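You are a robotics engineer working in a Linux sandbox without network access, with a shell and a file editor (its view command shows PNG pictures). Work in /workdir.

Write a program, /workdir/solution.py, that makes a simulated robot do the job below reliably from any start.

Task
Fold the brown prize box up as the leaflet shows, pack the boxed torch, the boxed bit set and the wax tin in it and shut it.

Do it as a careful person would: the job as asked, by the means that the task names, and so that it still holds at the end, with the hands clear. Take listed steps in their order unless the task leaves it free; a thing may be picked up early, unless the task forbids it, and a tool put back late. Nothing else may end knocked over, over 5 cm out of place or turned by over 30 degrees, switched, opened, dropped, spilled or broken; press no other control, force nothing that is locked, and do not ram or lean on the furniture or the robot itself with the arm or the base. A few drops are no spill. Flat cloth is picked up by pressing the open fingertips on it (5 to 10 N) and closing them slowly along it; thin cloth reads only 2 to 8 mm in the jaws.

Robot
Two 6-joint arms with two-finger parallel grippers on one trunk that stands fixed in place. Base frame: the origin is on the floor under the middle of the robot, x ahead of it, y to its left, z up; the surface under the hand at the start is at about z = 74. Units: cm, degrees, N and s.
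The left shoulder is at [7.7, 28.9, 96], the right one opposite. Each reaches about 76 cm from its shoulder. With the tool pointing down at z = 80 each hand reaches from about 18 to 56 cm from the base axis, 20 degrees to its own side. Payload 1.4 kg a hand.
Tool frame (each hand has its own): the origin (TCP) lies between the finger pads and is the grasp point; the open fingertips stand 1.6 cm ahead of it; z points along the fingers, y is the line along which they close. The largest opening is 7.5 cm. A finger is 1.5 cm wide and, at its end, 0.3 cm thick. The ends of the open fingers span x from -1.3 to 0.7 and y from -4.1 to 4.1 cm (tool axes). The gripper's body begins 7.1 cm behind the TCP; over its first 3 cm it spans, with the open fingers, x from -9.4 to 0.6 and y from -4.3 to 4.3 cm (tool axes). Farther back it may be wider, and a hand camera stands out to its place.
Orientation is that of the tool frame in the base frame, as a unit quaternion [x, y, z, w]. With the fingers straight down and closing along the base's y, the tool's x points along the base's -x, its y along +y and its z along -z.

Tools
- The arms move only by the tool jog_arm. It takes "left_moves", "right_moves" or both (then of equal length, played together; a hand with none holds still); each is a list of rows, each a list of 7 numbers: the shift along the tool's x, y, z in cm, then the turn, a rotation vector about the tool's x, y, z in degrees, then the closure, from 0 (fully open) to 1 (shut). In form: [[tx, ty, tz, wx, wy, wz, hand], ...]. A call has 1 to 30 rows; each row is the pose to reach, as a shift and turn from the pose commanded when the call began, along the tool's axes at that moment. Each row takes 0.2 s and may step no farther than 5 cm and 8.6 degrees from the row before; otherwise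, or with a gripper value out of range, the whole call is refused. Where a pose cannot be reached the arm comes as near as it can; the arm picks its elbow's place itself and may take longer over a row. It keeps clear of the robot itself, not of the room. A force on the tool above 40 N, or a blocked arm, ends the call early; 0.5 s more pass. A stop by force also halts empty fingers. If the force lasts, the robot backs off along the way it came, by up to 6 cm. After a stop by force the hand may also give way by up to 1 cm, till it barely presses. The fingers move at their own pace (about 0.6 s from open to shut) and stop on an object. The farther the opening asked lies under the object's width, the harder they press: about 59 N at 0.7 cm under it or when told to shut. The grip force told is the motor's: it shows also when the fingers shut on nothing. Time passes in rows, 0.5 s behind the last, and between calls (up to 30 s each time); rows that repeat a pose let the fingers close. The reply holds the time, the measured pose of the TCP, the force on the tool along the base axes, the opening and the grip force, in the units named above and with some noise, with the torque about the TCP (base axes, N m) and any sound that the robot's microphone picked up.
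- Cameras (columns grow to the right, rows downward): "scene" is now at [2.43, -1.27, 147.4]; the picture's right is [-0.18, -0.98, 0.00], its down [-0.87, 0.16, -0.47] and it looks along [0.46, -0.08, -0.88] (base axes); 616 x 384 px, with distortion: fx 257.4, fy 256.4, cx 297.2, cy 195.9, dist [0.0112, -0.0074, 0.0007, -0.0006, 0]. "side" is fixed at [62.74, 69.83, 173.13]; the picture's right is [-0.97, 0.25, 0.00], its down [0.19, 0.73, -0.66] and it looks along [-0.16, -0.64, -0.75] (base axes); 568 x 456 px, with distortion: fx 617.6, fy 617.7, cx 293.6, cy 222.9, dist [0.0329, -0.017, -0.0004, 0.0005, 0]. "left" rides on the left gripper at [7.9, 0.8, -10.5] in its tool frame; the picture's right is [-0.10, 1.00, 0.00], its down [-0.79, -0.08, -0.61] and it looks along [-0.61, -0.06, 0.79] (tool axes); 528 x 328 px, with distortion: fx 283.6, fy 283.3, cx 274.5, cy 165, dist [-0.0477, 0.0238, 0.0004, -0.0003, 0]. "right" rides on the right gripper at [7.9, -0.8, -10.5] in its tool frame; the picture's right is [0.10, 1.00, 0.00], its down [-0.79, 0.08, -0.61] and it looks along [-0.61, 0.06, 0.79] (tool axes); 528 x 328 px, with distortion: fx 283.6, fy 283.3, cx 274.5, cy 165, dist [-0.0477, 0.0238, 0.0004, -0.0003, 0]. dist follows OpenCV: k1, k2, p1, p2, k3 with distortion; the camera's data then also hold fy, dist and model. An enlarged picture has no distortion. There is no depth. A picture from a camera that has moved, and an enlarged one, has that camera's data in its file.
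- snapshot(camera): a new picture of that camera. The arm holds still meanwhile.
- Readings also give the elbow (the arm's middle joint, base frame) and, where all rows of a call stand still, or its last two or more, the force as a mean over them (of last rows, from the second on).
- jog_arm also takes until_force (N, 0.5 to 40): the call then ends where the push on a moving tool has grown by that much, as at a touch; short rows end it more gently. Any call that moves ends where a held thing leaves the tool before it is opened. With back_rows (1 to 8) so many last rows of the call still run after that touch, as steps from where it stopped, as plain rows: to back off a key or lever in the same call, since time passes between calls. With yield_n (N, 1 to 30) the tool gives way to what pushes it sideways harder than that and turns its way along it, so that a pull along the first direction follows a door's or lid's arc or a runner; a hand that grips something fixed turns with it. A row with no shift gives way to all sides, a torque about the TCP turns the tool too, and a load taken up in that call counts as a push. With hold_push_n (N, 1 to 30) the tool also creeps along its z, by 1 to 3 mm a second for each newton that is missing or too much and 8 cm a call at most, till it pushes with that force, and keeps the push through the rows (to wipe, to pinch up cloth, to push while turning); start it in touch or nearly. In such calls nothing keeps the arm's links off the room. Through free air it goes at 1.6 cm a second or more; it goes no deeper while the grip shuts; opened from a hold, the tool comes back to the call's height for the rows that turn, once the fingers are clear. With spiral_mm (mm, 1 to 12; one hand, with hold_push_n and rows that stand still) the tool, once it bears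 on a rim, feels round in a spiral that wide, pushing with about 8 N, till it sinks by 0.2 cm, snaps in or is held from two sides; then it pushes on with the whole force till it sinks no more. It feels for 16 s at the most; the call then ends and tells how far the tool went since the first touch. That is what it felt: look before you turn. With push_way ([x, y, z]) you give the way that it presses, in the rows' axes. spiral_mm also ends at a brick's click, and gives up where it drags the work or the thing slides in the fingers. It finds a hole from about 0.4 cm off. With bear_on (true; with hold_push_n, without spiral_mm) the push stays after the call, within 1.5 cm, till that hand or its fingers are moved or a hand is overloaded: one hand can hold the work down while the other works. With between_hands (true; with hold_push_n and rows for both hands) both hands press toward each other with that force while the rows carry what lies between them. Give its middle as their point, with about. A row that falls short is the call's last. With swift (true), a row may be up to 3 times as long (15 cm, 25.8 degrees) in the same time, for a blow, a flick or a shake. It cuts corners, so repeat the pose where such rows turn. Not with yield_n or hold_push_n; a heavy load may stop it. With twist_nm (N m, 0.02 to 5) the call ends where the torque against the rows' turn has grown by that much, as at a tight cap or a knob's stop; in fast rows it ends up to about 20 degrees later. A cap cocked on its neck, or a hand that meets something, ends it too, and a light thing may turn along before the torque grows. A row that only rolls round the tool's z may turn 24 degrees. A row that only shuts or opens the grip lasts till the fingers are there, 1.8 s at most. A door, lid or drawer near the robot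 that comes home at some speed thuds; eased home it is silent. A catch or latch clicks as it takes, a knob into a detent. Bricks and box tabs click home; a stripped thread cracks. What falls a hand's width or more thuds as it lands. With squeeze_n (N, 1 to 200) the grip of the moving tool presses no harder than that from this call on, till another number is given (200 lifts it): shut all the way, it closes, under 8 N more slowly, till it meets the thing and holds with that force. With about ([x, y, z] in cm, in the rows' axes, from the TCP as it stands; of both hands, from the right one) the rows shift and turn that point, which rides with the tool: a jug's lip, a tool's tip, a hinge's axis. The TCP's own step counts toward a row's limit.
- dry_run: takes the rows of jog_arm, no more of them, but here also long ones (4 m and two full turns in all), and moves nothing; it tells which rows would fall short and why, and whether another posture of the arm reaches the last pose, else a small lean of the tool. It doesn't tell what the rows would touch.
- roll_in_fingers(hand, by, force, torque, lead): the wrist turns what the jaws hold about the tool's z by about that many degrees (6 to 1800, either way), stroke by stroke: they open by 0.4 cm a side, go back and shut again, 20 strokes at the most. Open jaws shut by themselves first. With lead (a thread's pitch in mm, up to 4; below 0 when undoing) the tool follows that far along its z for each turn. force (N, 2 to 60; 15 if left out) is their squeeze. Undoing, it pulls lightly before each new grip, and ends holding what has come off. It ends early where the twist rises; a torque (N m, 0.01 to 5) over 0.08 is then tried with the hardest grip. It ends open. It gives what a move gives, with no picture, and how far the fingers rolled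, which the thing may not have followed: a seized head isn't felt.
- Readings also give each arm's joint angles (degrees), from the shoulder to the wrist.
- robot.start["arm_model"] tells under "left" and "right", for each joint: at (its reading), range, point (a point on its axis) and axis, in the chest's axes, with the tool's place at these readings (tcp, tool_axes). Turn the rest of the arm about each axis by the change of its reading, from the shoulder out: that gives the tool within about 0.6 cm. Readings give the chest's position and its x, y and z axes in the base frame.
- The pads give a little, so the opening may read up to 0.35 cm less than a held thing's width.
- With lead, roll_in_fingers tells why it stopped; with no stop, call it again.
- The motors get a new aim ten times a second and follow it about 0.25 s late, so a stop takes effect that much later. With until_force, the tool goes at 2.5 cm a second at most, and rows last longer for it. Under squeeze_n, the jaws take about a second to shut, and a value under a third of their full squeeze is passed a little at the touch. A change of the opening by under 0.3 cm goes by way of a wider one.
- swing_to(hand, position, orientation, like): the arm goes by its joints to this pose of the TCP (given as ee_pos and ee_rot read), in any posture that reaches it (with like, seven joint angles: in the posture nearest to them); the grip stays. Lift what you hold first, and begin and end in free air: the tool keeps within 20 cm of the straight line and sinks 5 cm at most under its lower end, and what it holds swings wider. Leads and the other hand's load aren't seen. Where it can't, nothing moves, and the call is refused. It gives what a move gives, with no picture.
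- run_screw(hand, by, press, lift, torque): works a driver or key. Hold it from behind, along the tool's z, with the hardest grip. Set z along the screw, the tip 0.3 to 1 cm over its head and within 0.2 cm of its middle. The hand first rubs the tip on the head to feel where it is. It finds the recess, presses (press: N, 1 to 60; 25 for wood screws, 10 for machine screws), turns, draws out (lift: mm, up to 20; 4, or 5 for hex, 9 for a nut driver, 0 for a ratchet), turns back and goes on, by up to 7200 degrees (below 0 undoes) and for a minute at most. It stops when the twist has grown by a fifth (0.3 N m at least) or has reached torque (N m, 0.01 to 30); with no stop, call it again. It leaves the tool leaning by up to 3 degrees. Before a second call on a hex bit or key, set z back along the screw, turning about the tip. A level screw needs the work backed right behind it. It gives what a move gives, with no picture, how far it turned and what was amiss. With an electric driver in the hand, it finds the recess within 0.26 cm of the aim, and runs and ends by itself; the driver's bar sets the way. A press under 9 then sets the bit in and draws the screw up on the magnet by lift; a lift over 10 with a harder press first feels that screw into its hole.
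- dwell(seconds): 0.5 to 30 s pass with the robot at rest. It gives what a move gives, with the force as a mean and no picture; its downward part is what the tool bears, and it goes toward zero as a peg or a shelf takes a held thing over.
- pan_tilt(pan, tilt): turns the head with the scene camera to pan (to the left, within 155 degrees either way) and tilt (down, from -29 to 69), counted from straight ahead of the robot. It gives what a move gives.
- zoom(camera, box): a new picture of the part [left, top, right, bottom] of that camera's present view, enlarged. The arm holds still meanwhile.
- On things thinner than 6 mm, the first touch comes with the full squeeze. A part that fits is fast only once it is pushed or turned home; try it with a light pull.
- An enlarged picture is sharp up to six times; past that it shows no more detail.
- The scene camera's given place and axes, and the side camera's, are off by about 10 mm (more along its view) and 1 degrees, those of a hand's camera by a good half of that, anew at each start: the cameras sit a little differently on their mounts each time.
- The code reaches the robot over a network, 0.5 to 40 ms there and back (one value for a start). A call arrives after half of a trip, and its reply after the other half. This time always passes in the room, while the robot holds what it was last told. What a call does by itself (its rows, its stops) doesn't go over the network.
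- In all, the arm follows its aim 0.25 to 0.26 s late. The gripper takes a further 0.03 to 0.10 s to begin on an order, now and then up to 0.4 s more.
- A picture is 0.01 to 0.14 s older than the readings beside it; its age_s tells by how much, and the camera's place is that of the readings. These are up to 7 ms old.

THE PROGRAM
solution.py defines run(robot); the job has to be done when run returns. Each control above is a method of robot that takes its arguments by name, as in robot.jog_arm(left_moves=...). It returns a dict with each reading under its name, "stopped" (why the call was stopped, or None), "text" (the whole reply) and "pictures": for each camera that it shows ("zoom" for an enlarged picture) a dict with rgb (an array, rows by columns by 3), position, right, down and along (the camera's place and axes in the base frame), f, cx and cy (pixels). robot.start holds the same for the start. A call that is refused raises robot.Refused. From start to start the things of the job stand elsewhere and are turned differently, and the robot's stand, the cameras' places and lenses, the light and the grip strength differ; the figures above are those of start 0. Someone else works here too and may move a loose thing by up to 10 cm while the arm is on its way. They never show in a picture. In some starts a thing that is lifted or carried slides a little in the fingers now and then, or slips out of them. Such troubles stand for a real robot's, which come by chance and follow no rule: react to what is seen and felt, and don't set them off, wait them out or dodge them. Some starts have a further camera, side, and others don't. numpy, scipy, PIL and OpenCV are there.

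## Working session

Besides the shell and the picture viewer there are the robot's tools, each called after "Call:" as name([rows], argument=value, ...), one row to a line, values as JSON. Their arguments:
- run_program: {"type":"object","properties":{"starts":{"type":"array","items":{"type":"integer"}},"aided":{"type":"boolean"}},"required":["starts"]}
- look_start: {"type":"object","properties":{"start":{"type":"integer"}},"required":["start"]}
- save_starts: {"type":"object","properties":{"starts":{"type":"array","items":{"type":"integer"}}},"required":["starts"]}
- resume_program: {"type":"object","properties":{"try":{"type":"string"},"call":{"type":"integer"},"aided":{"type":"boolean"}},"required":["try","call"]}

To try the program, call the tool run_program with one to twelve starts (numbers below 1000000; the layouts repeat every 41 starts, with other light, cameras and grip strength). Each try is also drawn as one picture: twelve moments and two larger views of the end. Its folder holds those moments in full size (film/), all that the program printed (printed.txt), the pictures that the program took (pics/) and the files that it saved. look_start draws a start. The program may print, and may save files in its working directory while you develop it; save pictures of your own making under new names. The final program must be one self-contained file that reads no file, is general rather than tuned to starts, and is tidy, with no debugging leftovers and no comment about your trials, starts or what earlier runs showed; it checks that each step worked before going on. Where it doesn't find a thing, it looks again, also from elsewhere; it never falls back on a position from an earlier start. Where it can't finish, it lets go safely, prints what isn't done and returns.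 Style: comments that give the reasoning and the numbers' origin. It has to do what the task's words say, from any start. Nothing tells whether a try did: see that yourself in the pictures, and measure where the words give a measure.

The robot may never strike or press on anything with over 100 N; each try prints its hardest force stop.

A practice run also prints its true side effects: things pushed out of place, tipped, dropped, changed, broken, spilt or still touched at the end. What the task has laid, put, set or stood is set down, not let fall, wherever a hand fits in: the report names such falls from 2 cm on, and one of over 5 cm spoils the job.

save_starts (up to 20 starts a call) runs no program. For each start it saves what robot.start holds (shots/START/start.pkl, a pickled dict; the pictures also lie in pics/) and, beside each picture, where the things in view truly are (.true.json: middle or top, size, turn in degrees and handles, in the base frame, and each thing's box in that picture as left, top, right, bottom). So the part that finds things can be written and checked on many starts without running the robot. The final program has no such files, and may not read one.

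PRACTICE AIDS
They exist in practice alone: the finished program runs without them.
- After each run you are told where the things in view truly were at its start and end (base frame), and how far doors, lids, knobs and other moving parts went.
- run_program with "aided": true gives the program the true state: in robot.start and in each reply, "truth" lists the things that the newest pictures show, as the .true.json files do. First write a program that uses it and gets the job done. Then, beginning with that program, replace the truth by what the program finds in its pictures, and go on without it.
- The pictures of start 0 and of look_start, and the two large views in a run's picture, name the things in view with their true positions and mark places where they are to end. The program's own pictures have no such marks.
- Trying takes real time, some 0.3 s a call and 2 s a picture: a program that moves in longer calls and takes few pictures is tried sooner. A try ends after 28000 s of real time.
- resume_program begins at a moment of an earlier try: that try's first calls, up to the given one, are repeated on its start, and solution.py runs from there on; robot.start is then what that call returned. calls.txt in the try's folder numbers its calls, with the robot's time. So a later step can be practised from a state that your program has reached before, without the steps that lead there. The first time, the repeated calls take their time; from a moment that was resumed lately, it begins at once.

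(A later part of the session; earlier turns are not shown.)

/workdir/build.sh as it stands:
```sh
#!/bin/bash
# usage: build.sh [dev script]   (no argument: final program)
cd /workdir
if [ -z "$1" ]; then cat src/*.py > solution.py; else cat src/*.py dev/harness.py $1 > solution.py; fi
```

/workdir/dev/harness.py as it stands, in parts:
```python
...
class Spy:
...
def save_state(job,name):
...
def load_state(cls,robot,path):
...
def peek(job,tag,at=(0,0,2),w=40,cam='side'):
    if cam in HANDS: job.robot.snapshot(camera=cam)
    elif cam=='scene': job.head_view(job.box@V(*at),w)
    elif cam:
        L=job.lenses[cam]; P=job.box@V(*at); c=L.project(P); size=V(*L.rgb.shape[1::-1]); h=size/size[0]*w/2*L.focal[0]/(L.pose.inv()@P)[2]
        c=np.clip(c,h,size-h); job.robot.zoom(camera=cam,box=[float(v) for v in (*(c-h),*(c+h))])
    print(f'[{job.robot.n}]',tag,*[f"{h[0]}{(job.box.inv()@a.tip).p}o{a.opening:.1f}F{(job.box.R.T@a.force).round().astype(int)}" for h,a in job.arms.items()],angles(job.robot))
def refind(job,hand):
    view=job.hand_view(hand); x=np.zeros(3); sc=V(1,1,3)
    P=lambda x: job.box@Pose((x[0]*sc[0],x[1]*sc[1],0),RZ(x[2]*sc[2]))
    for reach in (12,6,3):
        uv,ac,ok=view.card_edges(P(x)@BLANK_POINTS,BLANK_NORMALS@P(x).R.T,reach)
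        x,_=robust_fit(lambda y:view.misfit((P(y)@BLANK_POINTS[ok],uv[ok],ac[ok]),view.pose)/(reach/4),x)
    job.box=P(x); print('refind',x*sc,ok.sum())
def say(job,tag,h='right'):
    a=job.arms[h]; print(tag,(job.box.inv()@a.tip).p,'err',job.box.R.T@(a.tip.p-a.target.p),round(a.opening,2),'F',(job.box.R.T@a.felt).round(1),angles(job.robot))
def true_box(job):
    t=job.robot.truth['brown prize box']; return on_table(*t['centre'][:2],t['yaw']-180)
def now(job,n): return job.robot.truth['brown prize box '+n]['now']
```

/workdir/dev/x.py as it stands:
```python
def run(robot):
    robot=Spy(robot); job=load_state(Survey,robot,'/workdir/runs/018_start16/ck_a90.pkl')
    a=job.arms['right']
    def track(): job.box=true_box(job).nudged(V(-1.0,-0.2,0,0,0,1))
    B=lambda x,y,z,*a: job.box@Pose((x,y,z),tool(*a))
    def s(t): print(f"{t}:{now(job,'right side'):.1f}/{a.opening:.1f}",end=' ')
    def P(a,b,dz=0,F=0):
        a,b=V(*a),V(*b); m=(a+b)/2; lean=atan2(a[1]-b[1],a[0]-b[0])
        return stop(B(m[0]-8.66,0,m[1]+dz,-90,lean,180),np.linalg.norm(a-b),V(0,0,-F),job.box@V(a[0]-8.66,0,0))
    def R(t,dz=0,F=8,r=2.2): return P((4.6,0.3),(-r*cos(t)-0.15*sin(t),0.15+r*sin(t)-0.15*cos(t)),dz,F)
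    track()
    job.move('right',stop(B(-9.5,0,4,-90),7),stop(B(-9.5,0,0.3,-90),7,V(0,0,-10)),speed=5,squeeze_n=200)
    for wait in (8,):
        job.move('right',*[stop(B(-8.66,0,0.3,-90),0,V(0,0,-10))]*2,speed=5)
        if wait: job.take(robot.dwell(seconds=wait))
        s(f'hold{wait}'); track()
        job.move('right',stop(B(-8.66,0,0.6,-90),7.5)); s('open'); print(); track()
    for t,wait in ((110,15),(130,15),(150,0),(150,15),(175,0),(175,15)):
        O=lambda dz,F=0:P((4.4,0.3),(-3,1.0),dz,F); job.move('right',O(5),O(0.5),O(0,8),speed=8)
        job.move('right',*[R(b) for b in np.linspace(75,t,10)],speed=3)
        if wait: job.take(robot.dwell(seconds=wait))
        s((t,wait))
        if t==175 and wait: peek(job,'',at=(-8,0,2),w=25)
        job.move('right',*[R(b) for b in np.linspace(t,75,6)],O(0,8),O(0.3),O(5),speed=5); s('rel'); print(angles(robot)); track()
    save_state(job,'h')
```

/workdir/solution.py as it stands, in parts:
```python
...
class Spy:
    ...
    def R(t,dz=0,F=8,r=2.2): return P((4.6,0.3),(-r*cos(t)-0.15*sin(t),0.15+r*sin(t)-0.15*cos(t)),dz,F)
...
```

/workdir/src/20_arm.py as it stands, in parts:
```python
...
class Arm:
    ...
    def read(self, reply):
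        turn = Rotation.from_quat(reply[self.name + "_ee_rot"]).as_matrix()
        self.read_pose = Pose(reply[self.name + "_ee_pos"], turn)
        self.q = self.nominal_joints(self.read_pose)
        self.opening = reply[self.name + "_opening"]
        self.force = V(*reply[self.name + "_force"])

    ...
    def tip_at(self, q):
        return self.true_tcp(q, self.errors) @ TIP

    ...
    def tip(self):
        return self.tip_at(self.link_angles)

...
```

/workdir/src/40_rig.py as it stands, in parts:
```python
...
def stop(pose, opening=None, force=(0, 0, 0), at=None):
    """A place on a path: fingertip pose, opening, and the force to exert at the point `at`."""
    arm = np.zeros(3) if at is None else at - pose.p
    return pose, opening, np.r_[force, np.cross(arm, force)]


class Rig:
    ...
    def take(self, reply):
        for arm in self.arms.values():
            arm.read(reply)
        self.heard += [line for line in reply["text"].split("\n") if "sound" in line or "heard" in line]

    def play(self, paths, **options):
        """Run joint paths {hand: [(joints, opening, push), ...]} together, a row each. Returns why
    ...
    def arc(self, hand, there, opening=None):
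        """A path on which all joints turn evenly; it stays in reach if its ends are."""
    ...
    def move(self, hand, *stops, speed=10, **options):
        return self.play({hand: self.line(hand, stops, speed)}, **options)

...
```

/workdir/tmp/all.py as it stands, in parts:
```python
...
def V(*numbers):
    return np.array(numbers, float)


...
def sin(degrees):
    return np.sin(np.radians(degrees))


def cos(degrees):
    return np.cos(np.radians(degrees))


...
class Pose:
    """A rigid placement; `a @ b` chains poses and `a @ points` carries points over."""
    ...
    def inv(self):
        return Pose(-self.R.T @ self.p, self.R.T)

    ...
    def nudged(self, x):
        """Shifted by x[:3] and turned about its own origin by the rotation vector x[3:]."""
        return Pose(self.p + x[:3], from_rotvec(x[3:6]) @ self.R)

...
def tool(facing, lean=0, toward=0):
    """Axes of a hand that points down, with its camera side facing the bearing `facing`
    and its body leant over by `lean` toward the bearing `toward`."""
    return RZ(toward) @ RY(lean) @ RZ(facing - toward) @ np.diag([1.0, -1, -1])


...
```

Call:
resume_program(try="runs/018_start16", call=99, aided=true)

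```text
start 16: the program ran to its end; ended at 347 s after 28 calls; force stops 1, the hardest at 40 N; side effects: none; picture: runs/021_start16/film.png
truly, at the start (base frame, cm): brown prize box middle [40.1, -11.9, 74.1], turned -177.0 degrees; boxed torch middle [54.6, 19.0, 75.3], turned -179.0 degrees; brown prize box inside top [40.1, -12.1, 74.3], turned -177.0 degrees; boxed bit set middle [30.2, 15.0, 75.0], turned -155.0 degrees; wax tin middle [40.4, 21.6, 75.0], turned 174.0 degrees; brown prize box right side middle [29.4, -12.4, 74.1], turned to 0.0 degrees (shut 90.0, open 0.0); brown prize box right front ear middle [29.0, -2.5, 74.1], turned to -0.0 degrees (shut 90.0, open 0.0); brown prize box right back ear middle [29.8, -22.0, 74.1], turned to 0.0 degrees (shut 90.0, open 0.0); brown prize box front wall middle [39.7, -2.2, 74.1], turned to -0.0 degrees (shut 90.0, open 0.0); steel ball middle [37.3, 32.0, 75.9], turned -90.0 degrees; brown prize box wall top middle [39.5, 0.2, 74.1], turned to 0.0 degrees (shut 90.0, open 0.0); brown prize box inner wall middle [39.4, 2.5, 74.1], turned to 0.0 degrees (shut 90.0, open 0.0); steel ball middle [37.3, 36.0, 75.9], turned -90.0 degrees; brown prize box back wall middle [40.5, -21.6, 74.1], turned to -0.0 degrees (shut 90.0, open 0.0); teal cell middle [41.5, 33.8, 75.7], turned -90.0 degrees; thumb nut middle [30.2, 39.5, 74.6], turned -90.0 degrees
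truly, at the end (base frame, cm): brown prize box middle [41.2, -11.6, 74.2], turned -178.0 degrees; boxed torch middle [54.6, 19.0, 75.3], turned -179.0 degrees; brown prize box inside top [41.2, -11.8, 74.3], turned -178.0 degrees; boxed bit set middle [30.2, 15.0, 75.0], turned -155.0 degrees; wax tin middle [40.4, 21.6, 75.0], turned 174.0 degrees; brown prize box right side middle [30.6, -12.0, 75.0], turned to 24.6 degrees (shut 90.0, open 0.0); brown prize box right front ear middle [30.3, -2.1, 75.0], turned to -0.0 degrees (shut 90.0, open 0.0); brown prize box right back ear middle [31.0, -21.6, 75.0], turned to 0.0 degrees (shut 90.0, open 0.0); brown prize box front wall middle [40.8, -1.9, 74.2], turned to 0.2 degrees (shut 90.0, open 0.0); brown prize box back wall middle [41.5, -21.3, 74.2], turned to -0.0 degrees (shut 90.0, open 0.0); brown prize box wall top middle [40.8, 0.5, 74.2], turned to -0.0 degrees (shut 90.0, open 0.0); brown prize box inner wall middle [40.7, 2.9, 74.2], turned to -0.0 degrees (shut 90.0, open 0.0); brown prize box left side middle [51.9, -11.2, 74.2], turned to 0.3 degrees (shut 90.0, open 0.0); brown prize box right lid wing middle [32.1, -31.1, 74.2], turned to 0.4 degrees (shut 90.0, open 0.0); brown prize box lid middle [41.8, -30.5, 74.1], turned to 0.0 degrees (shut 90.0, open 0.0); brown prize box left front ear middle [51.5, -1.3, 74.2], turned to 0.3 degrees (shut 90.0, open 0.0)
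truly, parts that move: brown prize box right side turns from 90 (shut) to 0 (open) degrees: 0 at the start, 0 to 31.5 on the way, 24.6 at the end; brown prize box right front ear turns from 90 (shut) to 0 (open) degrees: -0 at the start, -0 to -0 on the way, -0 at the end; brown prize box right back ear turns from 90 (shut) to 0 (open) degrees: 0 at the start, 0 to 0.1 on the way, 0 at the end; brown prize box front wall turns from 90 (shut) to 0 (open) degrees: -0 at the start, -0 to 1 on the way, 0.2 at the end; brown prize box wall top turns from 90 (shut) to 0 (open) degrees: 0 at the start, 0 to 0 on the way, -0 at the end; brown prize box inner wall turns from 90 (shut) to 0 (open) degrees: 0 at the start, 0 to 0 on the way, -0 at the end; brown prize box back wall turns from 90 (shut) to 0 (open) degrees: -0 at the start, -0 to 0.1 on the way, -0 at the end; brown prize box right lid wing turns from 90 (shut) to 0 (open) degrees: 0.1 at the start, 0.1 to 0.4 on the way, 0.4 at the end
  >>[101] stopped in row 3 (right hand): the force on the tool passed its limit at 40 N (the readings are from after the stop); the commanded pose is now the me
hold8:31.5/3.2 open:31.4/7.5 
(110, 15):23.4/4.4 rel:23.4/7.5 FW=1 RS=23 box[43.2, -11.9, 74.1] 178.0 0
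(130, 15):23.4/3.7 rel:23.4/7.5 RS=23 box[42.8, -11.9, 74.1] 179.0 0
(150, 0):23.4/2.9 rel:23.4/7.5 RS=23 box[42.4, -11.8, 74.1] 180.0 0
(150, 15):23.4/2.9 rel:23.4/7.4 RS=23 box[41.8, -11.7, 74.1] -179.0 0
(175, 0):23.4/2.5 rel:23.4/7.4 RS=23 box[41.4, -11.6, 74.2] -179.0 0
(175, 15):23.4/2.4 [125]  l[-19.45  52.36  25.12]o7.5F[-1  0  0] r[-6.8  -0.07  0.26]o2.4F[ 0  1 10] RS=23 box[40.9, -11.5, 74.1] -178.0 0
rel:24.6/7.4 RS=25 box[41.2, -11.6, 74.2] -178.0 0
== checkpoint h call 127 t 347.3
```

```bash
cd /workdir && python - <<'E'
s=open('dev/x.py').read()
s=s.replace("018_start16/ck_a90","020_start16/ck_h")
i=s.index("    job.move('right',stop(B(-9.5,0,4"); j=s.index("    for t,wait in")
s=s[:i]+s[j:]
open('dev/x.py','w').write(s)
E
./build.sh dev/x.py && python dev/mock0.py 16 2>&1| tail -1
```

```text
mock ok 55.99999999999999 23
```

Call:
resume_program(try="runs/020_start16", call=137, aided=true)

```text
start 16: the program ran to its end; ended at 543 s after 24 calls; force stops 0; side effects: none; picture: runs/022_start16/film.png
truly, at the start (base frame, cm): brown prize box middle [40.1, -11.9, 74.1], turned -177.0 degrees; boxed torch middle [54.6, 19.0, 75.3], turned -179.0 degrees; brown prize box inside top [40.1, -12.1, 74.3], turned -177.0 degrees; boxed bit set middle [30.2, 15.0, 75.0], turned -155.0 degrees; wax tin middle [40.4, 21.6, 75.0], turned 174.0 degrees; brown prize box right side middle [29.4, -12.4, 74.1], turned to 0.0 degrees (shut 90.0, open 0.0); brown prize box right front ear middle [29.0, -2.5, 74.1], turned to -0.0 degrees (shut 90.0, open 0.0); brown prize box right back ear middle [29.8, -22.0, 74.1], turned to 0.0 degrees (shut 90.0, open 0.0); brown prize box front wall middle [39.7, -2.2, 74.1], turned to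 -0.0 degrees (shut 90.0, open 0.0); steel ball middle [37.3, 32.0, 75.9], turned -90.0 degrees; brown prize box wall top middle [39.5, 0.2, 74.1], turned to 0.0 degrees (shut 90.0, open 0.0); brown prize box inner wall middle [39.4, 2.5, 74.1], turned to 0.0 degrees (shut 90.0, open 0.0); steel ball middle [37.3, 36.0, 75.9], turned -90.0 degrees; brown prize box back wall middle [40.5, -21.6, 74.1], turned to -0.0 degrees (shut 90.0, open 0.0); teal cell middle [41.5, 33.8, 75.7], turned -90.0 degrees; thumb nut middle [30.2, 39.5, 74.6], turned -90.0 degrees
truly, at the end (base frame, cm): brown prize box middle [46.7, -12.4, 74.2], turned 175.0 degrees; boxed torch middle [54.6, 19.0, 75.3], turned -179.0 degrees; brown prize box inside top [46.7, -12.5, 74.3], turned 175.0 degrees; boxed bit set middle [30.2, 15.0, 75.0], turned -155.0 degrees; wax tin middle [40.4, 21.6, 75.0], turned 174.0 degrees; brown prize box right side middle [37.1, -11.6, 75.9], turned to 60.0 degrees (shut 90.0, open 0.0); brown prize box right front ear middle [37.9, -1.7, 75.9], turned to -0.0 degrees (shut 90.0, open 0.0); brown prize box right back ear middle [36.3, -21.2, 75.9], turned to 0.0 degrees (shut 90.0, open 0.0); brown prize box front wall middle [47.5, -2.7, 74.2], turned to 0.2 degrees (shut 90.0, open 0.0); brown prize box back wall middle [45.9, -22.1, 74.1], turned to -0.0 degrees (shut 90.0, open 0.0); brown prize box wall top middle [47.7, -0.3, 74.2], turned to -0.1 degrees (shut 90.0, open 0.0); brown prize box inner wall middle [47.9, 2.0, 74.2], turned to -0.0 degrees (shut 90.0, open 0.0); brown prize box left side middle [57.4, -13.2, 74.2], turned to 0.0 degrees (shut 90.0, open 0.0); brown prize box right lid wing middle [35.5, -30.7, 74.2], turned to 0.2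 degrees (shut 90.0, open 0.0); brown prize box lid middle [45.2, -31.2, 74.1], turned to 0.0 degrees (shut 90.0, open 0.0); brown prize box left front ear middle [58.2, -3.4, 74.2], turned to 0.3 degrees (shut 90.0, open 0.0)
truly, parts that move: brown prize box right side turns from 90 (shut) to 0 (open) degrees: 0 at the start, 0 to 101.7 on the way, 60 at the end; brown prize box right front ear turns from 90 (shut) to 0 (open) degrees: -0 at the start, -0 to -0 on the way, -0 at the end; brown prize box right back ear turns from 90 (shut) to 0 (open) degrees: 0 at the start, 0 to 0.1 on the way, 0 at the end; brown prize box front wall turns from 90 (shut) to 0 (open) degrees: -0 at the start, -0 to 0.6 on the way, 0.2 at the end; brown prize box wall top turns from 90 (shut) to 0 (open) degrees: 0 at the start, -0.1 to 0 on the way, -0.1 at the end; brown prize box inner wall turns from 90 (shut) to 0 (open) degrees: 0 at the start, 0 to 0 on the way, -0 at the end; brown prize box back wall turns from 90 (shut) to 0 (open) degrees: -0 at the start, -0 to 0.1 on the way, -0 at the end; brown prize box right lid wing turns from 90 (shut) to 0 (open) degrees: 0.1 at the start, 0.1 to 0.3 on the way, 0.2 at the end
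(110, 15):56.5/4.5 rel:52.2/7.4 RS=52 box[46.4, -12.3, 74.1] 175.0 0
(130, 15):90.6/3.7 rel:52.6/7.5 RS=53 box[46.6, -12.3, 74.1] 175.0 0
(150, 0):101.5/2.9 rel:55.3/7.4 RS=55 box[46.6, -12.3, 74.2] 175.0 0
(150, 15):101.5/3.0 rel:58.6/7.4 RS=59 box[46.6, -12.3, 74.2] 175.0 0
(175, 0):94.3/2.4 rel:59.0/7.4 RS=59 box[46.7, -12.3, 74.2] 175.0 0
(175, 15):97.1/2.4 [159]  l[-30.15  50.5   25.13]o7.5F[0 0 0] r[-7.32 -0.08  0.33]o2.4F[2 3 7] RS=97 box[46.7, -12.3, 74.1] 175.0 0
rel:60.0/7.4 RS=60 box[46.7, -12.4, 74.2] 175.0 0
== checkpoint h call 161 t 542.9
```

```bash
cd /workdir && cat > dev/x.py <<'E'
def run(robot):
    robot=Spy(robot); job=load_state(Survey,robot,'/workdir/runs/010_start16/ck_cal.pkl')
    for a in job.arms.values(): a.push=np.zeros(6)
    a=job.arms['right']; a.errors[8]+=0.15
    B=lambda x,y,z,*a: job.box@Pose((x,y,z),tool(*a))
    job.play({'left':job.arc('left',job.arms['left'].tip_at(V(40,-25,115,70,0,0)))})
    A=3.0; L=4.04; N=25
    def P(lam,w,F=0,ask=None,dz=0):
        return stop(B(-8.66+A-w/2*cos(lam),0,0.3+w/2*sin(lam)+dz,-90,lam,0),w if ask is None else ask,V(0,0,-F),job.box@V(A-8.66,0,0))
    def s(t):
        f=job.box.inv()@(a.tip@V(0,-a.opening/2,0))
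        print(f"{t}: th{now(job,'right side'):.1f} w{a.opening:.2f} lam{np.degrees(np.arcsin(a.tip.R[2,1])):.1f} A{f} F{(job.box.R.T@a.felt).round(1)} {a.force.round()}",robot.truth['brown prize box']['centre'])
    job.play({'right':job.arc('right',*P(-2.3,7.5,dz=5)[:2])}); refind(job,'right')
    job.move('right',P(-2.3,7.5,dz=0.7))
    job.move('right',P(-2.3,7.5),P(-2.3,7.5,3),P(-2.3,7.04,3),P(-2.3,7.04,N),speed=2)
    for lams in ((7,14),(12,22),(12,20,27,32)):
        a.asked_opening=1.5
        job.move('right',*[P(-2.3,a.opening,N,1.5)]*2,squeeze_n=15); s('sq')
        for lam in lams:
            job.move('right',P(lam,a.opening-0.2,N,1.5),speed=3); s(lam)
        job.move('right',P(lam,a.opening,N,1.5),speed=3)
        job.take(robot.dwell(seconds=6)); s('held'); robot.snapshot(camera='right')
        if lam>30: break
        job.move('right',P(lam/2,7.2,N/2),P(-2.3,7.2,N),speed=4); s('reseat')
    peek(job,'',at=(-8,0,2),w=25)
    job.move('right',P(10,7.5,8),P(0,7.5,0),P(0,7.5,dz=6),speed=5); s('rel')
    save_state(job,'a')
E
./build.sh dev/x.py && python dev/mock0.py 16 2>&1| tail -1
```

```text
mock ok 32.9 29
```

Call:
resume_program(try="runs/010_start16", call=58, aided=true)

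```text
start 16: the program ran to its end; ended at 186 s after 30 calls; force stops 0; side effects: none; picture: runs/023_start16/film.png
truly, at the start (base frame, cm): brown prize box middle [40.1, -11.9, 74.1], turned -177.0 degrees; boxed torch middle [54.6, 19.0, 75.3], turned -179.0 degrees; brown prize box inside top [40.1, -12.1, 74.3], turned -177.0 degrees; boxed bit set middle [30.2, 15.0, 75.0], turned -155.0 degrees; wax tin middle [40.4, 21.6, 75.0], turned 174.0 degrees; brown prize box right side middle [29.4, -12.4, 74.1], turned to 0.0 degrees (shut 90.0, open 0.0); brown prize box right front ear middle [29.0, -2.5, 74.1], turned to -0.0 degrees (shut 90.0, open 0.0); brown prize box right back ear middle [29.8, -22.0, 74.1], turned to 0.0 degrees (shut 90.0, open 0.0); brown prize box front wall middle [39.7, -2.2, 74.1], turned to -0.0 degrees (shut 90.0, open 0.0); steel ball middle [37.3, 32.0, 75.9], turned -90.0 degrees; brown prize box wall top middle [39.5, 0.2, 74.1], turned to 0.0 degrees (shut 90.0, open 0.0); brown prize box inner wall middle [39.4, 2.5, 74.1], turned to 0.0 degrees (shut 90.0, open 0.0); steel ball middle [37.3, 36.0, 75.9], turned -90.0 degrees; brown prize box back wall middle [40.5, -21.6, 74.1], turned to -0.0 degrees (shut 90.0, open 0.0); teal cell middle [41.5, 33.8, 75.7], turned -90.0 degrees; thumb nut middle [30.2, 39.5, 74.6], turned -90.0 degrees
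truly, at the end (base frame, cm): brown prize box middle [40.2, -12.1, 74.1], turned -177.0 degrees; boxed torch middle [54.6, 19.0, 75.3], turned -179.0 degrees; brown prize box inside top [40.2, -12.3, 74.3], turned -177.0 degrees; boxed bit set middle [30.2, 15.0, 75.0], turned -155.0 degrees; wax tin middle [40.4, 21.6, 75.0], turned 174.0 degrees; brown prize box right side middle [29.5, -12.6, 74.2], turned to 0.3 degrees (shut 90.0, open 0.0); brown prize box right front ear middle [29.0, -2.7, 74.2], turned to 0.4 degrees (shut 90.0, open 0.0); brown prize box right back ear middle [30.0, -22.3, 74.2], turned to 0.5 degrees (shut 90.0, open 0.0); brown prize box front wall middle [39.7, -2.4, 74.2], turned to 0.3 degrees (shut 90.0, open 0.0); brown prize box back wall middle [40.7, -21.8, 74.2], turned to 0.0 degrees (shut 90.0, open 0.0); brown prize box wall top middle [39.6, 0.0, 74.2], turned to -0.0 degrees (shut 90.0, open 0.0); brown prize box inner wall middle [39.5, 2.4, 74.2], turned to -0.0 degrees (shut 90.0, open 0.0); brown prize box right lid wing middle [31.4, -31.8, 74.2], turned to 0.2 degrees (shut 90.0, open 0.0); brown prize box left side middle [50.9, -11.5, 74.2], turned to 0.4 degrees (shut 90.0, open 0.0); brown prize box lid middle [41.1, -31.0, 74.2], turned to -0.0 degrees (shut 90.0, open 0.0); brown prize box left front ear middle [50.4, -1.7, 74.2], turned to 0.0 degrees (shut 90.0, open 0.0)
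truly, parts that move: brown prize box right side turns from 90 (shut) to 0 (open) degrees: 0 at the start, 0 to 1 on the way, 0.3 at the end; brown prize box right front ear turns from 90 (shut) to 0 (open) degrees: -0 at the start, -0 to 0.4 on the way, 0.4 at the end; brown prize box right back ear turns from 90 (shut) to 0 (open) degrees: 0 at the start, 0 to 0.5 on the way, 0.5 at the end; brown prize box front wall turns from 90 (shut) to 0 (open) degrees: -0 at the start, -0 to 0.3 on the way, 0.3 at the end; brown prize box wall top turns from 90 (shut) to 0 (open) degrees: 0 at the start, 0 to 0 on the way, -0 at the end; brown prize box inner wall turns from 90 (shut) to 0 (open) degrees: 0 at the start, 0 to 0 on the way, -0 at the end; brown prize box back wall turns from 90 (shut) to 0 (open) degrees: -0 at the start, -0 to 0.2 on the way, 0 at the end; brown prize box right lid wing turns from 90 (shut) to 0 (open) degrees: 0 at the start, 0 to 0.2 on the way, 0.2 at the end
refind [ 0.07  0.05 -0.24] 99
sq: th0.2 w6.74 lam-0.6 A[-6.37  0.   -0.13] F[ -3.4  -0.7 -27.2] [-2. -1. 24.] [40.0, -11.9, 74.1]
7: th1.0 w3.95 lam6.3 A[-6.53  0.21 -0.05] F[ -3.9  -0.1 -23.9] [ 3.  3. 22.] [39.7, -11.8, 74.1]
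14: th1.0 w1.60 lam13.7 A[-6.54  0.22 -0.04] F[ -1.9   0.  -21.8] [ 0. -0. 21.] [39.5, -11.8, 74.1]
held: th1.0 w1.44 lam15.7 A[-6.51  0.22 -0.08] F[ -0.2  -1.5 -24.3] [-2.  2. 24.] [39.5, -11.8, 74.1]
reseat: th1.0 w7.23 lam1.0 A[-7.   -0.   -0.17] F[ -2.5  -0.3 -23.1] [ 2.  1. 22.] [39.5, -11.8, 74.1]
sq: th0.8 w6.70 lam-0.0 A[-6.97  0.08 -0.12] F[ -2.8  -0.3 -22.8] [ 1.  0. 21.] [39.4, -11.7, 74.1]
12: th0.4 w4.67 lam12.7 A[-6.76  0.27 -0.05] F[ -3.1  -0.3 -22.7] [-4. -2. 23.] [39.3, -11.7, 74.1]
22: th0.4 w2.11 lam22.4 A[-6.84  0.34 -0.03] F[ -1.4  -0.  -20.9] [-4.  0. 20.] [39.2, -11.6, 74.1]
held: th0.4 w1.74 lam24.4 A[-6.86  0.32 -0.09] F[  0.4  -1.4 -22.7] [-2.  1. 23.] [39.0, -11.6, 74.1]
reseat: th0.4 w7.22 lam1.9 A[-7.42  0.13 -0.16] F[ -2.   -0.8 -24.6] [ 2.  2. 23.] [39.0, -11.6, 74.1]
sq: th0.0 w1.70 lam0.7 A[-9.76  0.39 -0.07] F[ -2.3  -0.8 -23.7] [ 2.  0. 22.] [38.6, -11.5, 74.1]
12: th0.1 w1.49 lam19.7 A[-9.2   0.39 -0.04] F[  1.6  -2.1 -22. ] [-9. -0. 24.] [38.7, -11.5, 74.1]
20: th0.1 w1.47 lam27.0 A[-9.17  0.4  -0.07] F[  3.7  -1.4 -17.7] [-9. -2. 24.] [38.7, -11.5, 74.1]
27: th0.1 w1.46 lam34.0 A[-9.1   0.37 -0.07] F[  5.1  -1.  -16.8] [-11.  -1.  22.] [38.7, -11.5, 74.1]
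32: th0.1 w1.42 lam39.0 A[-9.07  0.39 -0.11] F[  6.2  -0.8 -16.6] [-12.  -2.  22.] [38.7, -11.5, 74.1]
held: th0.1 w1.46 lam39.0 A[-9.    0.37 -0.07] F[  5.   -0.9 -18.5] [-2.  4. 19.] [38.7, -11.5, 74.1]
[86]  l[-16.53  53.11  25.13]o7.5F[0 0 1] r[-9.57  0.39  0.39]o1.5F[-2  4 19]  box[38.7, -11.5, 74.1] -176.0 0
rel: th0.3 w7.46 lam0.1 A[-5.89 -0.05  6.19] F[-0.   0.2  5.7] [-0. -0. -3.] [40.2, -12.1, 74.1]
== checkpoint a call 88 t 185.9
```

```bash
cd /workdir && python - <<'E'
s=open('dev/x.py').read()
s=s.replace("ask=None,dz=0)","ask=None,dz=0,b=0)").replace("job.box@V(A-8.66,0,0)","job.box@V(A-8.66-b*w,0,0)")
s=s.replace("P(-2.3,7.5),P(-2.3,7.5,3),P(-2.3,7.04,3),P(-2.3,7.04,N),speed=2)","P(-3.3,7.5),P(-3.3,7.5,3,b=.5),P(-3.3,7.04,3,b=.5),P(-3.3,7.04,N,b=.4),speed=2); s('press')")
s=s.replace("[P(-2.3,a.opening,N,1.5)]*2,squeeze_n=15); s('sq')","[P(-3.3,a.opening,N,1.5,b=.4)]*2,squeeze_n=15); s('sq'); job.move('right',P(-1,a.opening,N,1.5),speed=0.3); s('shift')")
s=s.replace("P(-2.3,7.2,N)","P(-2.3,7.2,N,b=.4)")
open('dev/x.py','w').write(s)
E
./build.sh dev/x.py && python dev/mock0.py 16 2>&1| tail -1
```

```text
mock ok 63.1 35
```

Call:
resume_program(try="runs/010_start16", call=58, aided=true)

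```text
start 16: the program ran to its end; ended at 177 s after 33 calls; force stops 0; side effects: none; picture: runs/024_start16/film.png
truly, at the start (base frame, cm): brown prize box middle [40.1, -11.9, 74.1], turned -177.0 degrees; boxed torch middle [54.6, 19.0, 75.3], turned -179.0 degrees; brown prize box inside top [40.1, -12.1, 74.3], turned -177.0 degrees; boxed bit set middle [30.2, 15.0, 75.0], turned -155.0 degrees; wax tin middle [40.4, 21.6, 75.0], turned 174.0 degrees; brown prize box right side middle [29.4, -12.4, 74.1], turned to 0.0 degrees (shut 90.0, open 0.0); brown prize box right front ear middle [29.0, -2.5, 74.1], turned to -0.0 degrees (shut 90.0, open 0.0); brown prize box right back ear middle [29.8, -22.0, 74.1], turned to 0.0 degrees (shut 90.0, open 0.0); brown prize box front wall middle [39.7, -2.2, 74.1], turned to -0.0 degrees (shut 90.0, open 0.0); steel ball middle [37.3, 32.0, 75.9], turned -90.0 degrees; brown prize box wall top middle [39.5, 0.2, 74.1], turned to 0.0 degrees (shut 90.0, open 0.0); brown prize box inner wall middle [39.4, 2.5, 74.1], turned to 0.0 degrees (shut 90.0, open 0.0); steel ball middle [37.3, 36.0, 75.9], turned -90.0 degrees; brown prize box back wall middle [40.5, -21.6, 74.1], turned to -0.0 degrees (shut 90.0, open 0.0); teal cell middle [41.5, 33.8, 75.7], turned -90.0 degrees; thumb nut middle [30.2, 39.5, 74.6], turned -90.0 degrees
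truly, at the end (base frame, cm): brown prize box middle [41.4, -12.1, 74.1], turned -179.0 degrees; boxed torch middle [54.6, 19.0, 75.3], turned -179.0 degrees; brown prize box inside top [41.4, -12.2, 74.3], turned -179.0 degrees; boxed bit set middle [30.2, 15.0, 75.0], turned -155.0 degrees; wax tin middle [40.4, 21.6, 75.0], turned 174.0 degrees; brown prize box right side middle [30.9, -12.3, 75.1], turned to 27.8 degrees (shut 90.0, open 0.0); brown prize box right front ear middle [30.7, -2.4, 75.1], turned to 0.0 degrees (shut 90.0, open 0.0); brown prize box right back ear middle [31.2, -22.0, 75.1], turned to 0.1 degrees (shut 90.0, open 0.0); brown prize box front wall middle [41.1, -2.3, 74.2], turned to 0.5 degrees (shut 90.0, open 0.0); brown prize box back wall middle [41.6, -21.8, 74.2], turned to 0.0 degrees (shut 90.0, open 0.0); brown prize box wall top middle [41.1, 0.0, 74.2], turned to -0.0 degrees (shut 90.0, open 0.0); brown prize box inner wall middle [41.0, 2.4, 74.2], turned to -0.0 degrees (shut 90.0, open 0.0); brown prize box right lid wing middle [32.1, -31.5, 74.2], turned to 0.0 degrees (shut 90.0, open 0.0); brown prize box left side middle [52.1, -11.8, 74.2], turned to 0.1 degrees (shut 90.0, open 0.0); brown prize box lid middle [41.9, -31.0, 74.2], turned to -0.0 degrees (shut 90.0, open 0.0); brown prize box left front ear middle [51.8, -1.9, 74.2], turned to 0.3 degrees (shut 90.0, open 0.0)
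truly, parts that move: brown prize box right side turns from 90 (shut) to 0 (open) degrees: 0 at the start, 0 to 54.6 on the way, 27.8 at the end; brown prize box right front ear turns from 90 (shut) to 0 (open) degrees: -0 at the start, -0 to -0 on the way, 0 at the end; brown prize box right back ear turns from 90 (shut) to 0 (open) degrees: 0 at the start, 0 to 0.1 on the way, 0.1 at the end; brown prize box front wall turns from 90 (shut) to 0 (open) degrees: -0 at the start, -0 to 0.6 on the way, 0.5 at the end; brown prize box wall top turns from 90 (shut) to 0 (open) degrees: 0 at the start, 0 to 0 on the way, -0 at the end; brown prize box inner wall turns from 90 (shut) to 0 (open) degrees: 0 at the start, 0 to 0 on the way, -0 at the end; brown prize box back wall turns from 90 (shut) to 0 (open) degrees: -0 at the start, -0 to 0.2 on the way, 0 at the end; brown prize box right lid wing turns from 90 (shut) to 0 (open) degrees: 0 at the start, 0 to 0 on the way, 0 at the end
refind [ 0.07  0.04 -0.23] 99
press: th0.1 w7.09 lam-1.8 A[-6.28 -0.06 -0.07] F[ -0.1  -1.2 -25.5] [-3. -1. 26.] [40.1, -11.9, 74.1]
sq: th-0.0 w6.61 lam-1.9 A[-6.43 -0.06 -0.06] F[ -0.3  -1.  -25.5] [-1.  0. 22.] [39.9, -11.9, 74.1]
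shift: th3.2 w6.59 lam0.2 A[-6.46 -0.06 -0.08] F[ -3.2  -1.1 -27.1] [-5. -0. 25.] [39.9, -11.9, 74.1]
7: th17.3 w6.50 lam8.4 A[-6.34 -0.02 -0.06] F[ -3.1  -0.6 -24.7] [-6. -1. 24.] [39.9, -11.9, 74.1]
14: th29.0 w6.29 lam15.4 A[-6.29 -0.01 -0.04] F[ -2.8  -0.4 -24. ] [-4.  0. 22.] [39.9, -11.9, 74.1]
held: th29.0 w6.27 lam15.5 A[-6.3   0.   -0.04] F[ -2.8  -0.3 -24. ] [-3. -0. 24.] [39.9, -11.9, 74.1]
reseat: th13.0 w7.14 lam-0.4 A[-6.57 -0.19 -0.04] F[  0.   -0.3 -24.6] [ 2.  2. 19.] [39.9, -11.9, 74.1]
sq: th13.1 w6.19 lam-2.0 A[-6.85 -0.18 -0.06] F[ -0.4   0.1 -21.8] [-1. -1. 19.] [39.8, -11.9, 74.1]
shift: th18.8 w6.11 lam1.5 A[-6.92 -0.08 -0.08] F[ -2.6  -1.5 -29. ] [-4.  0. 26.] [39.8, -11.9, 74.1]
12: th39.0 w5.84 lam13.6 A[-6.74 -0.02 -0.05] F[ -2.3  -0.5 -22.5] [-5.  0. 23.] [39.8, -11.9, 74.1]
22: th52.3 w5.10 lam24.4 A[-6.97  0.03 -0.02] F[ -1.4  -0.2 -21.8] [-1.  2. 20.] [39.9, -11.9, 74.1]
held: th38.7 w3.73 lam25.5 A[-7.83  0.1  -0.02] F[ -0.5  -0.7 -21. ] [-1.  2. 22.] [40.9, -11.9, 74.1]
reseat: th18.8 w7.17 lam2.4 A[-7.99 -0.09 -0.05] F[  1.3  -1.6 -27.3] [-1.  2. 24.] [40.9, -11.9, 74.2]
sq: th18.3 w5.84 lam-0.2 A[-8.06 -0.08 -0.02] F[  0.9  -1.3 -25.9] [ 1.  4. 21.] [40.9, -11.9, 74.2]
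shift: th19.4 w3.74 lam2.7 A[-8.22  0.04 -0.06] F[ -2.2  -1.3 -27.8] [-4.  0. 26.] [40.8, -11.9, 74.1]
12: th34.5 w3.71 lam17.1 A[-7.97  0.08 -0.05] F[ -0.3  -1.2 -22.9] [-7. -1. 24.] [40.8, -11.9, 74.1]
20: th42.2 w3.70 lam24.4 A[-7.85  0.06 -0.04] F[  0.9  -0.6 -19.9] [-8. -2. 24.] [40.8, -11.9, 74.1]
27: th49.8 w3.66 lam31.7 A[-7.78  0.05 -0.05] F[  1.4  -0.4 -20.2] [-10.  -4.  23.] [40.8, -11.9, 74.1]
32: th54.6 w3.66 lam36.3 A[-7.7   0.03 -0.09] F[  2.7   0.  -18.7] [-12.  -3.  25.] [40.8, -11.9, 74.1]
held: th54.5 w3.65 lam36.2 A[-7.68 -0.   -0.07] F[  2.    0.1 -19.7] [ 1.  2. 20.] [40.9, -11.9, 74.1]
[89]  l[-16.55  53.18  25.12]o7.5F[1 0 1] r[-9.15  0.    1.01]o3.6F[ 1  2 20] FW=1 RS=54 box[40.9, -11.9, 74.1] -178.0 0
rel: th27.8 w7.50 lam0.3 A[-5.76 -0.02  6.15] F[0.  0.3 5.3] [ 0.  0. -3.] [41.4, -12.1, 74.1]
== checkpoint a call 91 t 176.6
```

```bash
cd /workdir && python - <<'E'
s=open('dev/x.py').read()
s=s.replace("for lams in ((7,14),(12,22),(12,20,27,32)):","for S,lams in ((13,(14,)),(7,(22,)),(7,(12,20,27))):").replace("squeeze_n=15","squeeze_n=S").replace("; s('shift')","")
s=s.replace("        if lam>30: break","""        if lam>25:
            for S in (10,14,20):
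                job.move('right',*[P(lam,a.opening-0.3,N,1.5)]*5,squeeze_n=S); s(S)
            job.take(robot.dwell(seconds=8)); s('held')
            break""")
open('dev/x.py','w').write(s)
E
./build.sh dev/x.py && python dev/mock0.py 16 2>&1| tail -1
```

```text
mock ok 65.7 36
```

Call:
resume_program(try="runs/010_start16", call=58, aided=true)

```text
start 16: the program ran to its end; ended at 193 s after 34 calls; force stops 0; side effects: none; picture: runs/025_start16/film.png
truly, at the start (base frame, cm): brown prize box middle [40.1, -11.9, 74.1], turned -177.0 degrees; boxed torch middle [54.6, 19.0, 75.3], turned -179.0 degrees; brown prize box inside top [40.1, -12.1, 74.3], turned -177.0 degrees; boxed bit set middle [30.2, 15.0, 75.0], turned -155.0 degrees; wax tin middle [40.4, 21.6, 75.0], turned 174.0 degrees; brown prize box right side middle [29.4, -12.4, 74.1], turned to 0.0 degrees (shut 90.0, open 0.0); brown prize box right front ear middle [29.0, -2.5, 74.1], turned to -0.0 degrees (shut 90.0, open 0.0); brown prize box right back ear middle [29.8, -22.0, 74.1], turned to 0.0 degrees (shut 90.0, open 0.0); brown prize box front wall middle [39.7, -2.2, 74.1], turned to -0.0 degrees (shut 90.0, open 0.0); steel ball middle [37.3, 32.0, 75.9], turned -90.0 degrees; brown prize box wall top middle [39.5, 0.2, 74.1], turned to 0.0 degrees (shut 90.0, open 0.0); brown prize box inner wall middle [39.4, 2.5, 74.1], turned to 0.0 degrees (shut 90.0, open 0.0); steel ball middle [37.3, 36.0, 75.9], turned -90.0 degrees; brown prize box back wall middle [40.5, -21.6, 74.1], turned to -0.0 degrees (shut 90.0, open 0.0); teal cell middle [41.5, 33.8, 75.7], turned -90.0 degrees; thumb nut middle [30.2, 39.5, 74.6], turned -90.0 degrees
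truly, at the end (base frame, cm): brown prize box middle [40.1, -11.9, 74.1], turned -177.0 degrees; boxed torch middle [54.6, 19.0, 75.3], turned -179.0 degrees; brown prize box inside top [40.1, -12.0, 74.3], turned -177.0 degrees; boxed bit set middle [30.2, 15.0, 75.0], turned -155.0 degrees; wax tin middle [40.4, 21.6, 75.0], turned 174.0 degrees; brown prize box right side middle [29.5, -12.3, 74.8], turned to 18.6 degrees (shut 90.0, open 0.0); brown prize box right front ear middle [29.0, -2.5, 74.8], turned to 0.0 degrees (shut 90.0, open 0.0); brown prize box right back ear middle [29.9, -22.0, 74.8], turned to 0.1 degrees (shut 90.0, open 0.0); brown prize box front wall middle [39.6, -2.1, 74.2], turned to 0.2 degrees (shut 90.0, open 0.0); brown prize box back wall middle [40.5, -21.6, 74.2], turned to 0.0 degrees (shut 90.0, open 0.0); brown prize box wall top middle [39.5, 0.3, 74.2], turned to -0.0 degrees (shut 90.0, open 0.0); brown prize box inner wall middle [39.4, 2.6, 74.2], turned to -0.0 degrees (shut 90.0, open 0.0); brown prize box right lid wing middle [31.2, -31.5, 74.2], turned to 0.1 degrees (shut 90.0, open 0.0); brown prize box left side middle [50.8, -11.4, 74.2], turned to 0.2 degrees (shut 90.0, open 0.0); brown prize box lid middle [40.9, -30.8, 74.2], turned to -0.0 degrees (shut 90.0, open 0.0); brown prize box left front ear middle [50.3, -1.5, 74.2], turned to 0.1 degrees (shut 90.0, open 0.0)
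truly, parts that move: brown prize box right side turns from 90 (shut) to 0 (open) degrees: 0 at the start, 0 to 43.3 on the way, 18.6 at the end; brown prize box right front ear turns from 90 (shut) to 0 (open) degrees: -0 at the start, -0 to -0 on the way, 0 at the end; brown prize box right back ear turns from 90 (shut) to 0 (open) degrees: 0 at the start, 0 to 0.1 on the way, 0.1 at the end; brown prize box front wall turns from 90 (shut) to 0 (open) degrees: -0 at the start, -0 to 0.3 on the way, 0.2 at the end; brown prize box wall top turns from 90 (shut) to 0 (open) degrees: 0 at the start, 0 to 0 on the way, -0 at the end; brown prize box inner wall turns from 90 (shut) to 0 (open) degrees: 0 at the start, 0 to 0 on the way, -0 at the end; brown prize box back wall turns from 90 (shut) to 0 (open) degrees: -0 at the start, -0 to 0.2 on the way, 0 at the end; brown prize box right lid wing turns from 90 (shut) to 0 (open) degrees: 0 at the start, 0 to 0.1 on the way, 0.1 at the end
refind [ 0.07  0.05 -0.24] 99
press: th0.1 w6.99 lam-1.7 A[-6.28 -0.06 -0.07] F[ -0.3  -0.9 -24.3] [-3. -2. 24.] [40.1, -11.9, 74.1]
sq: th0.0 w6.54 lam-1.9 A[-6.44 -0.05 -0.07] F[ -0.3  -1.  -24.7] [-2. -1. 25.] [40.0, -11.9, 74.1]
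14: th4.9 w4.34 lam13.9 A[-6.46  0.06 -0.05] F[ -3.1   0.4 -21.7] [-4. -2. 22.] [39.8, -11.8, 74.1]
held: th4.9 w1.50 lam13.8 A[-6.75  0.19 -0.02] F[ -2.   -0.6 -22.8] [-1. -0. 22.] [39.5, -11.8, 74.1]
reseat: th4.9 w7.18 lam-0.2 A[-6.78 -0.09 -0.07] F[  0.1  -0.4 -22.8] [-0.  3. 23.] [39.5, -11.8, 74.1]
sq: th3.7 w6.45 lam-1.9 A[-6.93 -0.05 -0.07] F[ -0.1  -0.5 -23.1] [-3. -1. 21.] [39.5, -11.8, 74.1]
22: th42.5 w5.92 lam23.8 A[-6.79  0.15 -0.05] F[ -1.3  -0.2 -20.7] [-7. -1. 26.] [39.5, -11.8, 74.1]
held: th17.7 w1.39 lam22.3 A[-7.6   0.48 -0.03] F[ -2.   -0.2 -20.3] [ 2.  0. 20.] [39.2, -11.5, 74.1]
reseat: th17.7 w7.18 lam1.5 A[-7.62  0.18 -0.03] F[  1.2  -1.6 -26.7] [-1.  3. 23.] [39.2, -11.5, 74.1]
sq: th17.6 w5.74 lam-1.2 A[-7.72  0.16 -0.04] F[  0.6  -1.3 -25.8] [-1.  4. 22.] [39.2, -11.5, 74.1]
12: th18.6 w3.17 lam15.2 A[-8.21  0.47 -0.02] F[ -1.6  -1.  -21.6] [-1.  3. 21.] [39.3, -11.5, 74.1]
20: th18.6 w1.30 lam23.5 A[-8.15  0.41 -0.03] F[  0.8  -0.7 -18.8] [-9. -1. 23.] [39.2, -11.5, 74.1]
27: th18.6 w1.41 lam32.0 A[-8.02  0.38 -0.11] F[  3.3  -0.8 -19. ] [-8. -1. 23.] [39.2, -11.5, 74.1]
held: th18.6 w1.42 lam31.7 A[-7.97  0.35 -0.05] F[  2.5  -0.5 -20.2] [ 0.  2. 19.] [39.2, -11.5, 74.1]
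10: th18.6 w1.41 lam32.0 A[-7.99  0.38 -0.09] F[  3.2  -1.  -19.3] [-7. -0. 23.] [39.2, -11.5, 74.1]
14: th18.6 w1.41 lam32.0 A[-7.99  0.38 -0.09] F[  3.2  -1.  -19.2] [-8. -0. 23.] [39.2, -11.5, 74.1]
20: th18.6 w1.41 lam32.0 A[-7.98  0.38 -0.09] F[  3.2  -1.  -19.3] [-7. -1. 23.] [39.2, -11.5, 74.1]
held: th18.6 w1.41 lam32.0 A[-7.96  0.38 -0.09] F[  3.1  -1.  -19.5] [-6. -2. 23.] [39.2, -11.5, 74.1]
[90]  l[-16.54  53.1   25.12]o7.5F[0 1 1] r[-8.56  0.39  0.28]o1.4F[-6 -1 23] RS=19 box[39.2, -11.5, 74.1] -177.0 0
rel: th18.6 w7.50 lam0.1 A[-5.77 -0.04  6.2 ] F[-0.1  0.3  5.6] [ 3.  4. -3.] [40.1, -11.9, 74.1]
== checkpoint a call 92 t 193.2
```

```bash
cd /workdir && cat > dev/x.py <<'E'
def run(robot):
    robot=Spy(robot); job=load_state(Survey,robot,'/workdir/runs/020_start16/ck_h.pkl')
    job.arms['left'].errors[8]+=0.15
    def track(): job.box=true_box(job).nudged(V(-1.0,-0.2,0,0,0,1))
    B=lambda x,y,z,*a: job.box@Pose((x,y,z),tool(*a))
    track(); a=job.arms['left']
    H=lambda z,F=0: stop(B(1,-5,z,-90,20,-110),0,V(0,0,-F))
    job.play({'right':job.arc('right',*H(8)[:2])}); job.move('right',H(0.6),H(0.4,22),speed=5); say(job,'hold'); track()
    o=(125,30,130); y=4
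    job.play({'left':job.arc('left',B(-13,y,10,*o),0)}); job.move('left',B(-13,y,2.3,*o)); peek(job,'',at=(-8,0,2),w=25,cam='scene')
    def s(t): print(f"{t}: th{now(job,'right side'):.1f} tip{job.box.inv()@a.tip.p} F{(job.box.R.T@a.felt).round(1)} {a.force.round()}",robot.truth['brown prize box']['centre'],robot.truth['brown prize box']['yaw'])
    for x,z in ((-12,2.3),(-11,2.5),(-10,2.8),(-9,3),(-8,3.1),(-7,3.1),(-6,3),(-5,2.7),(-4.5,2.2),(-4.5,1.5),(-4.5,0.8),(-5,0),(-5,-1)):
        job.move('left',B(x,y,z,*o),speed=3); s((x,z))
    job.take(robot.dwell(seconds=10)); s('held'); peek(job,'',at=(-8,0,2),w=25,cam='scene'); robot.snapshot(camera='right')
    for x,z in ((-5.5,2),(-7,3),(-9,3),(-12,3)):
        job.move('left',B(x,y,z,*o),speed=5); s((x,z))
    save_state(job,'h')
E
./build.sh dev/x.py && python dev/mock0.py 16 2>&1| tail -1
```

```text
mock ok 29.499999999999993 25
```

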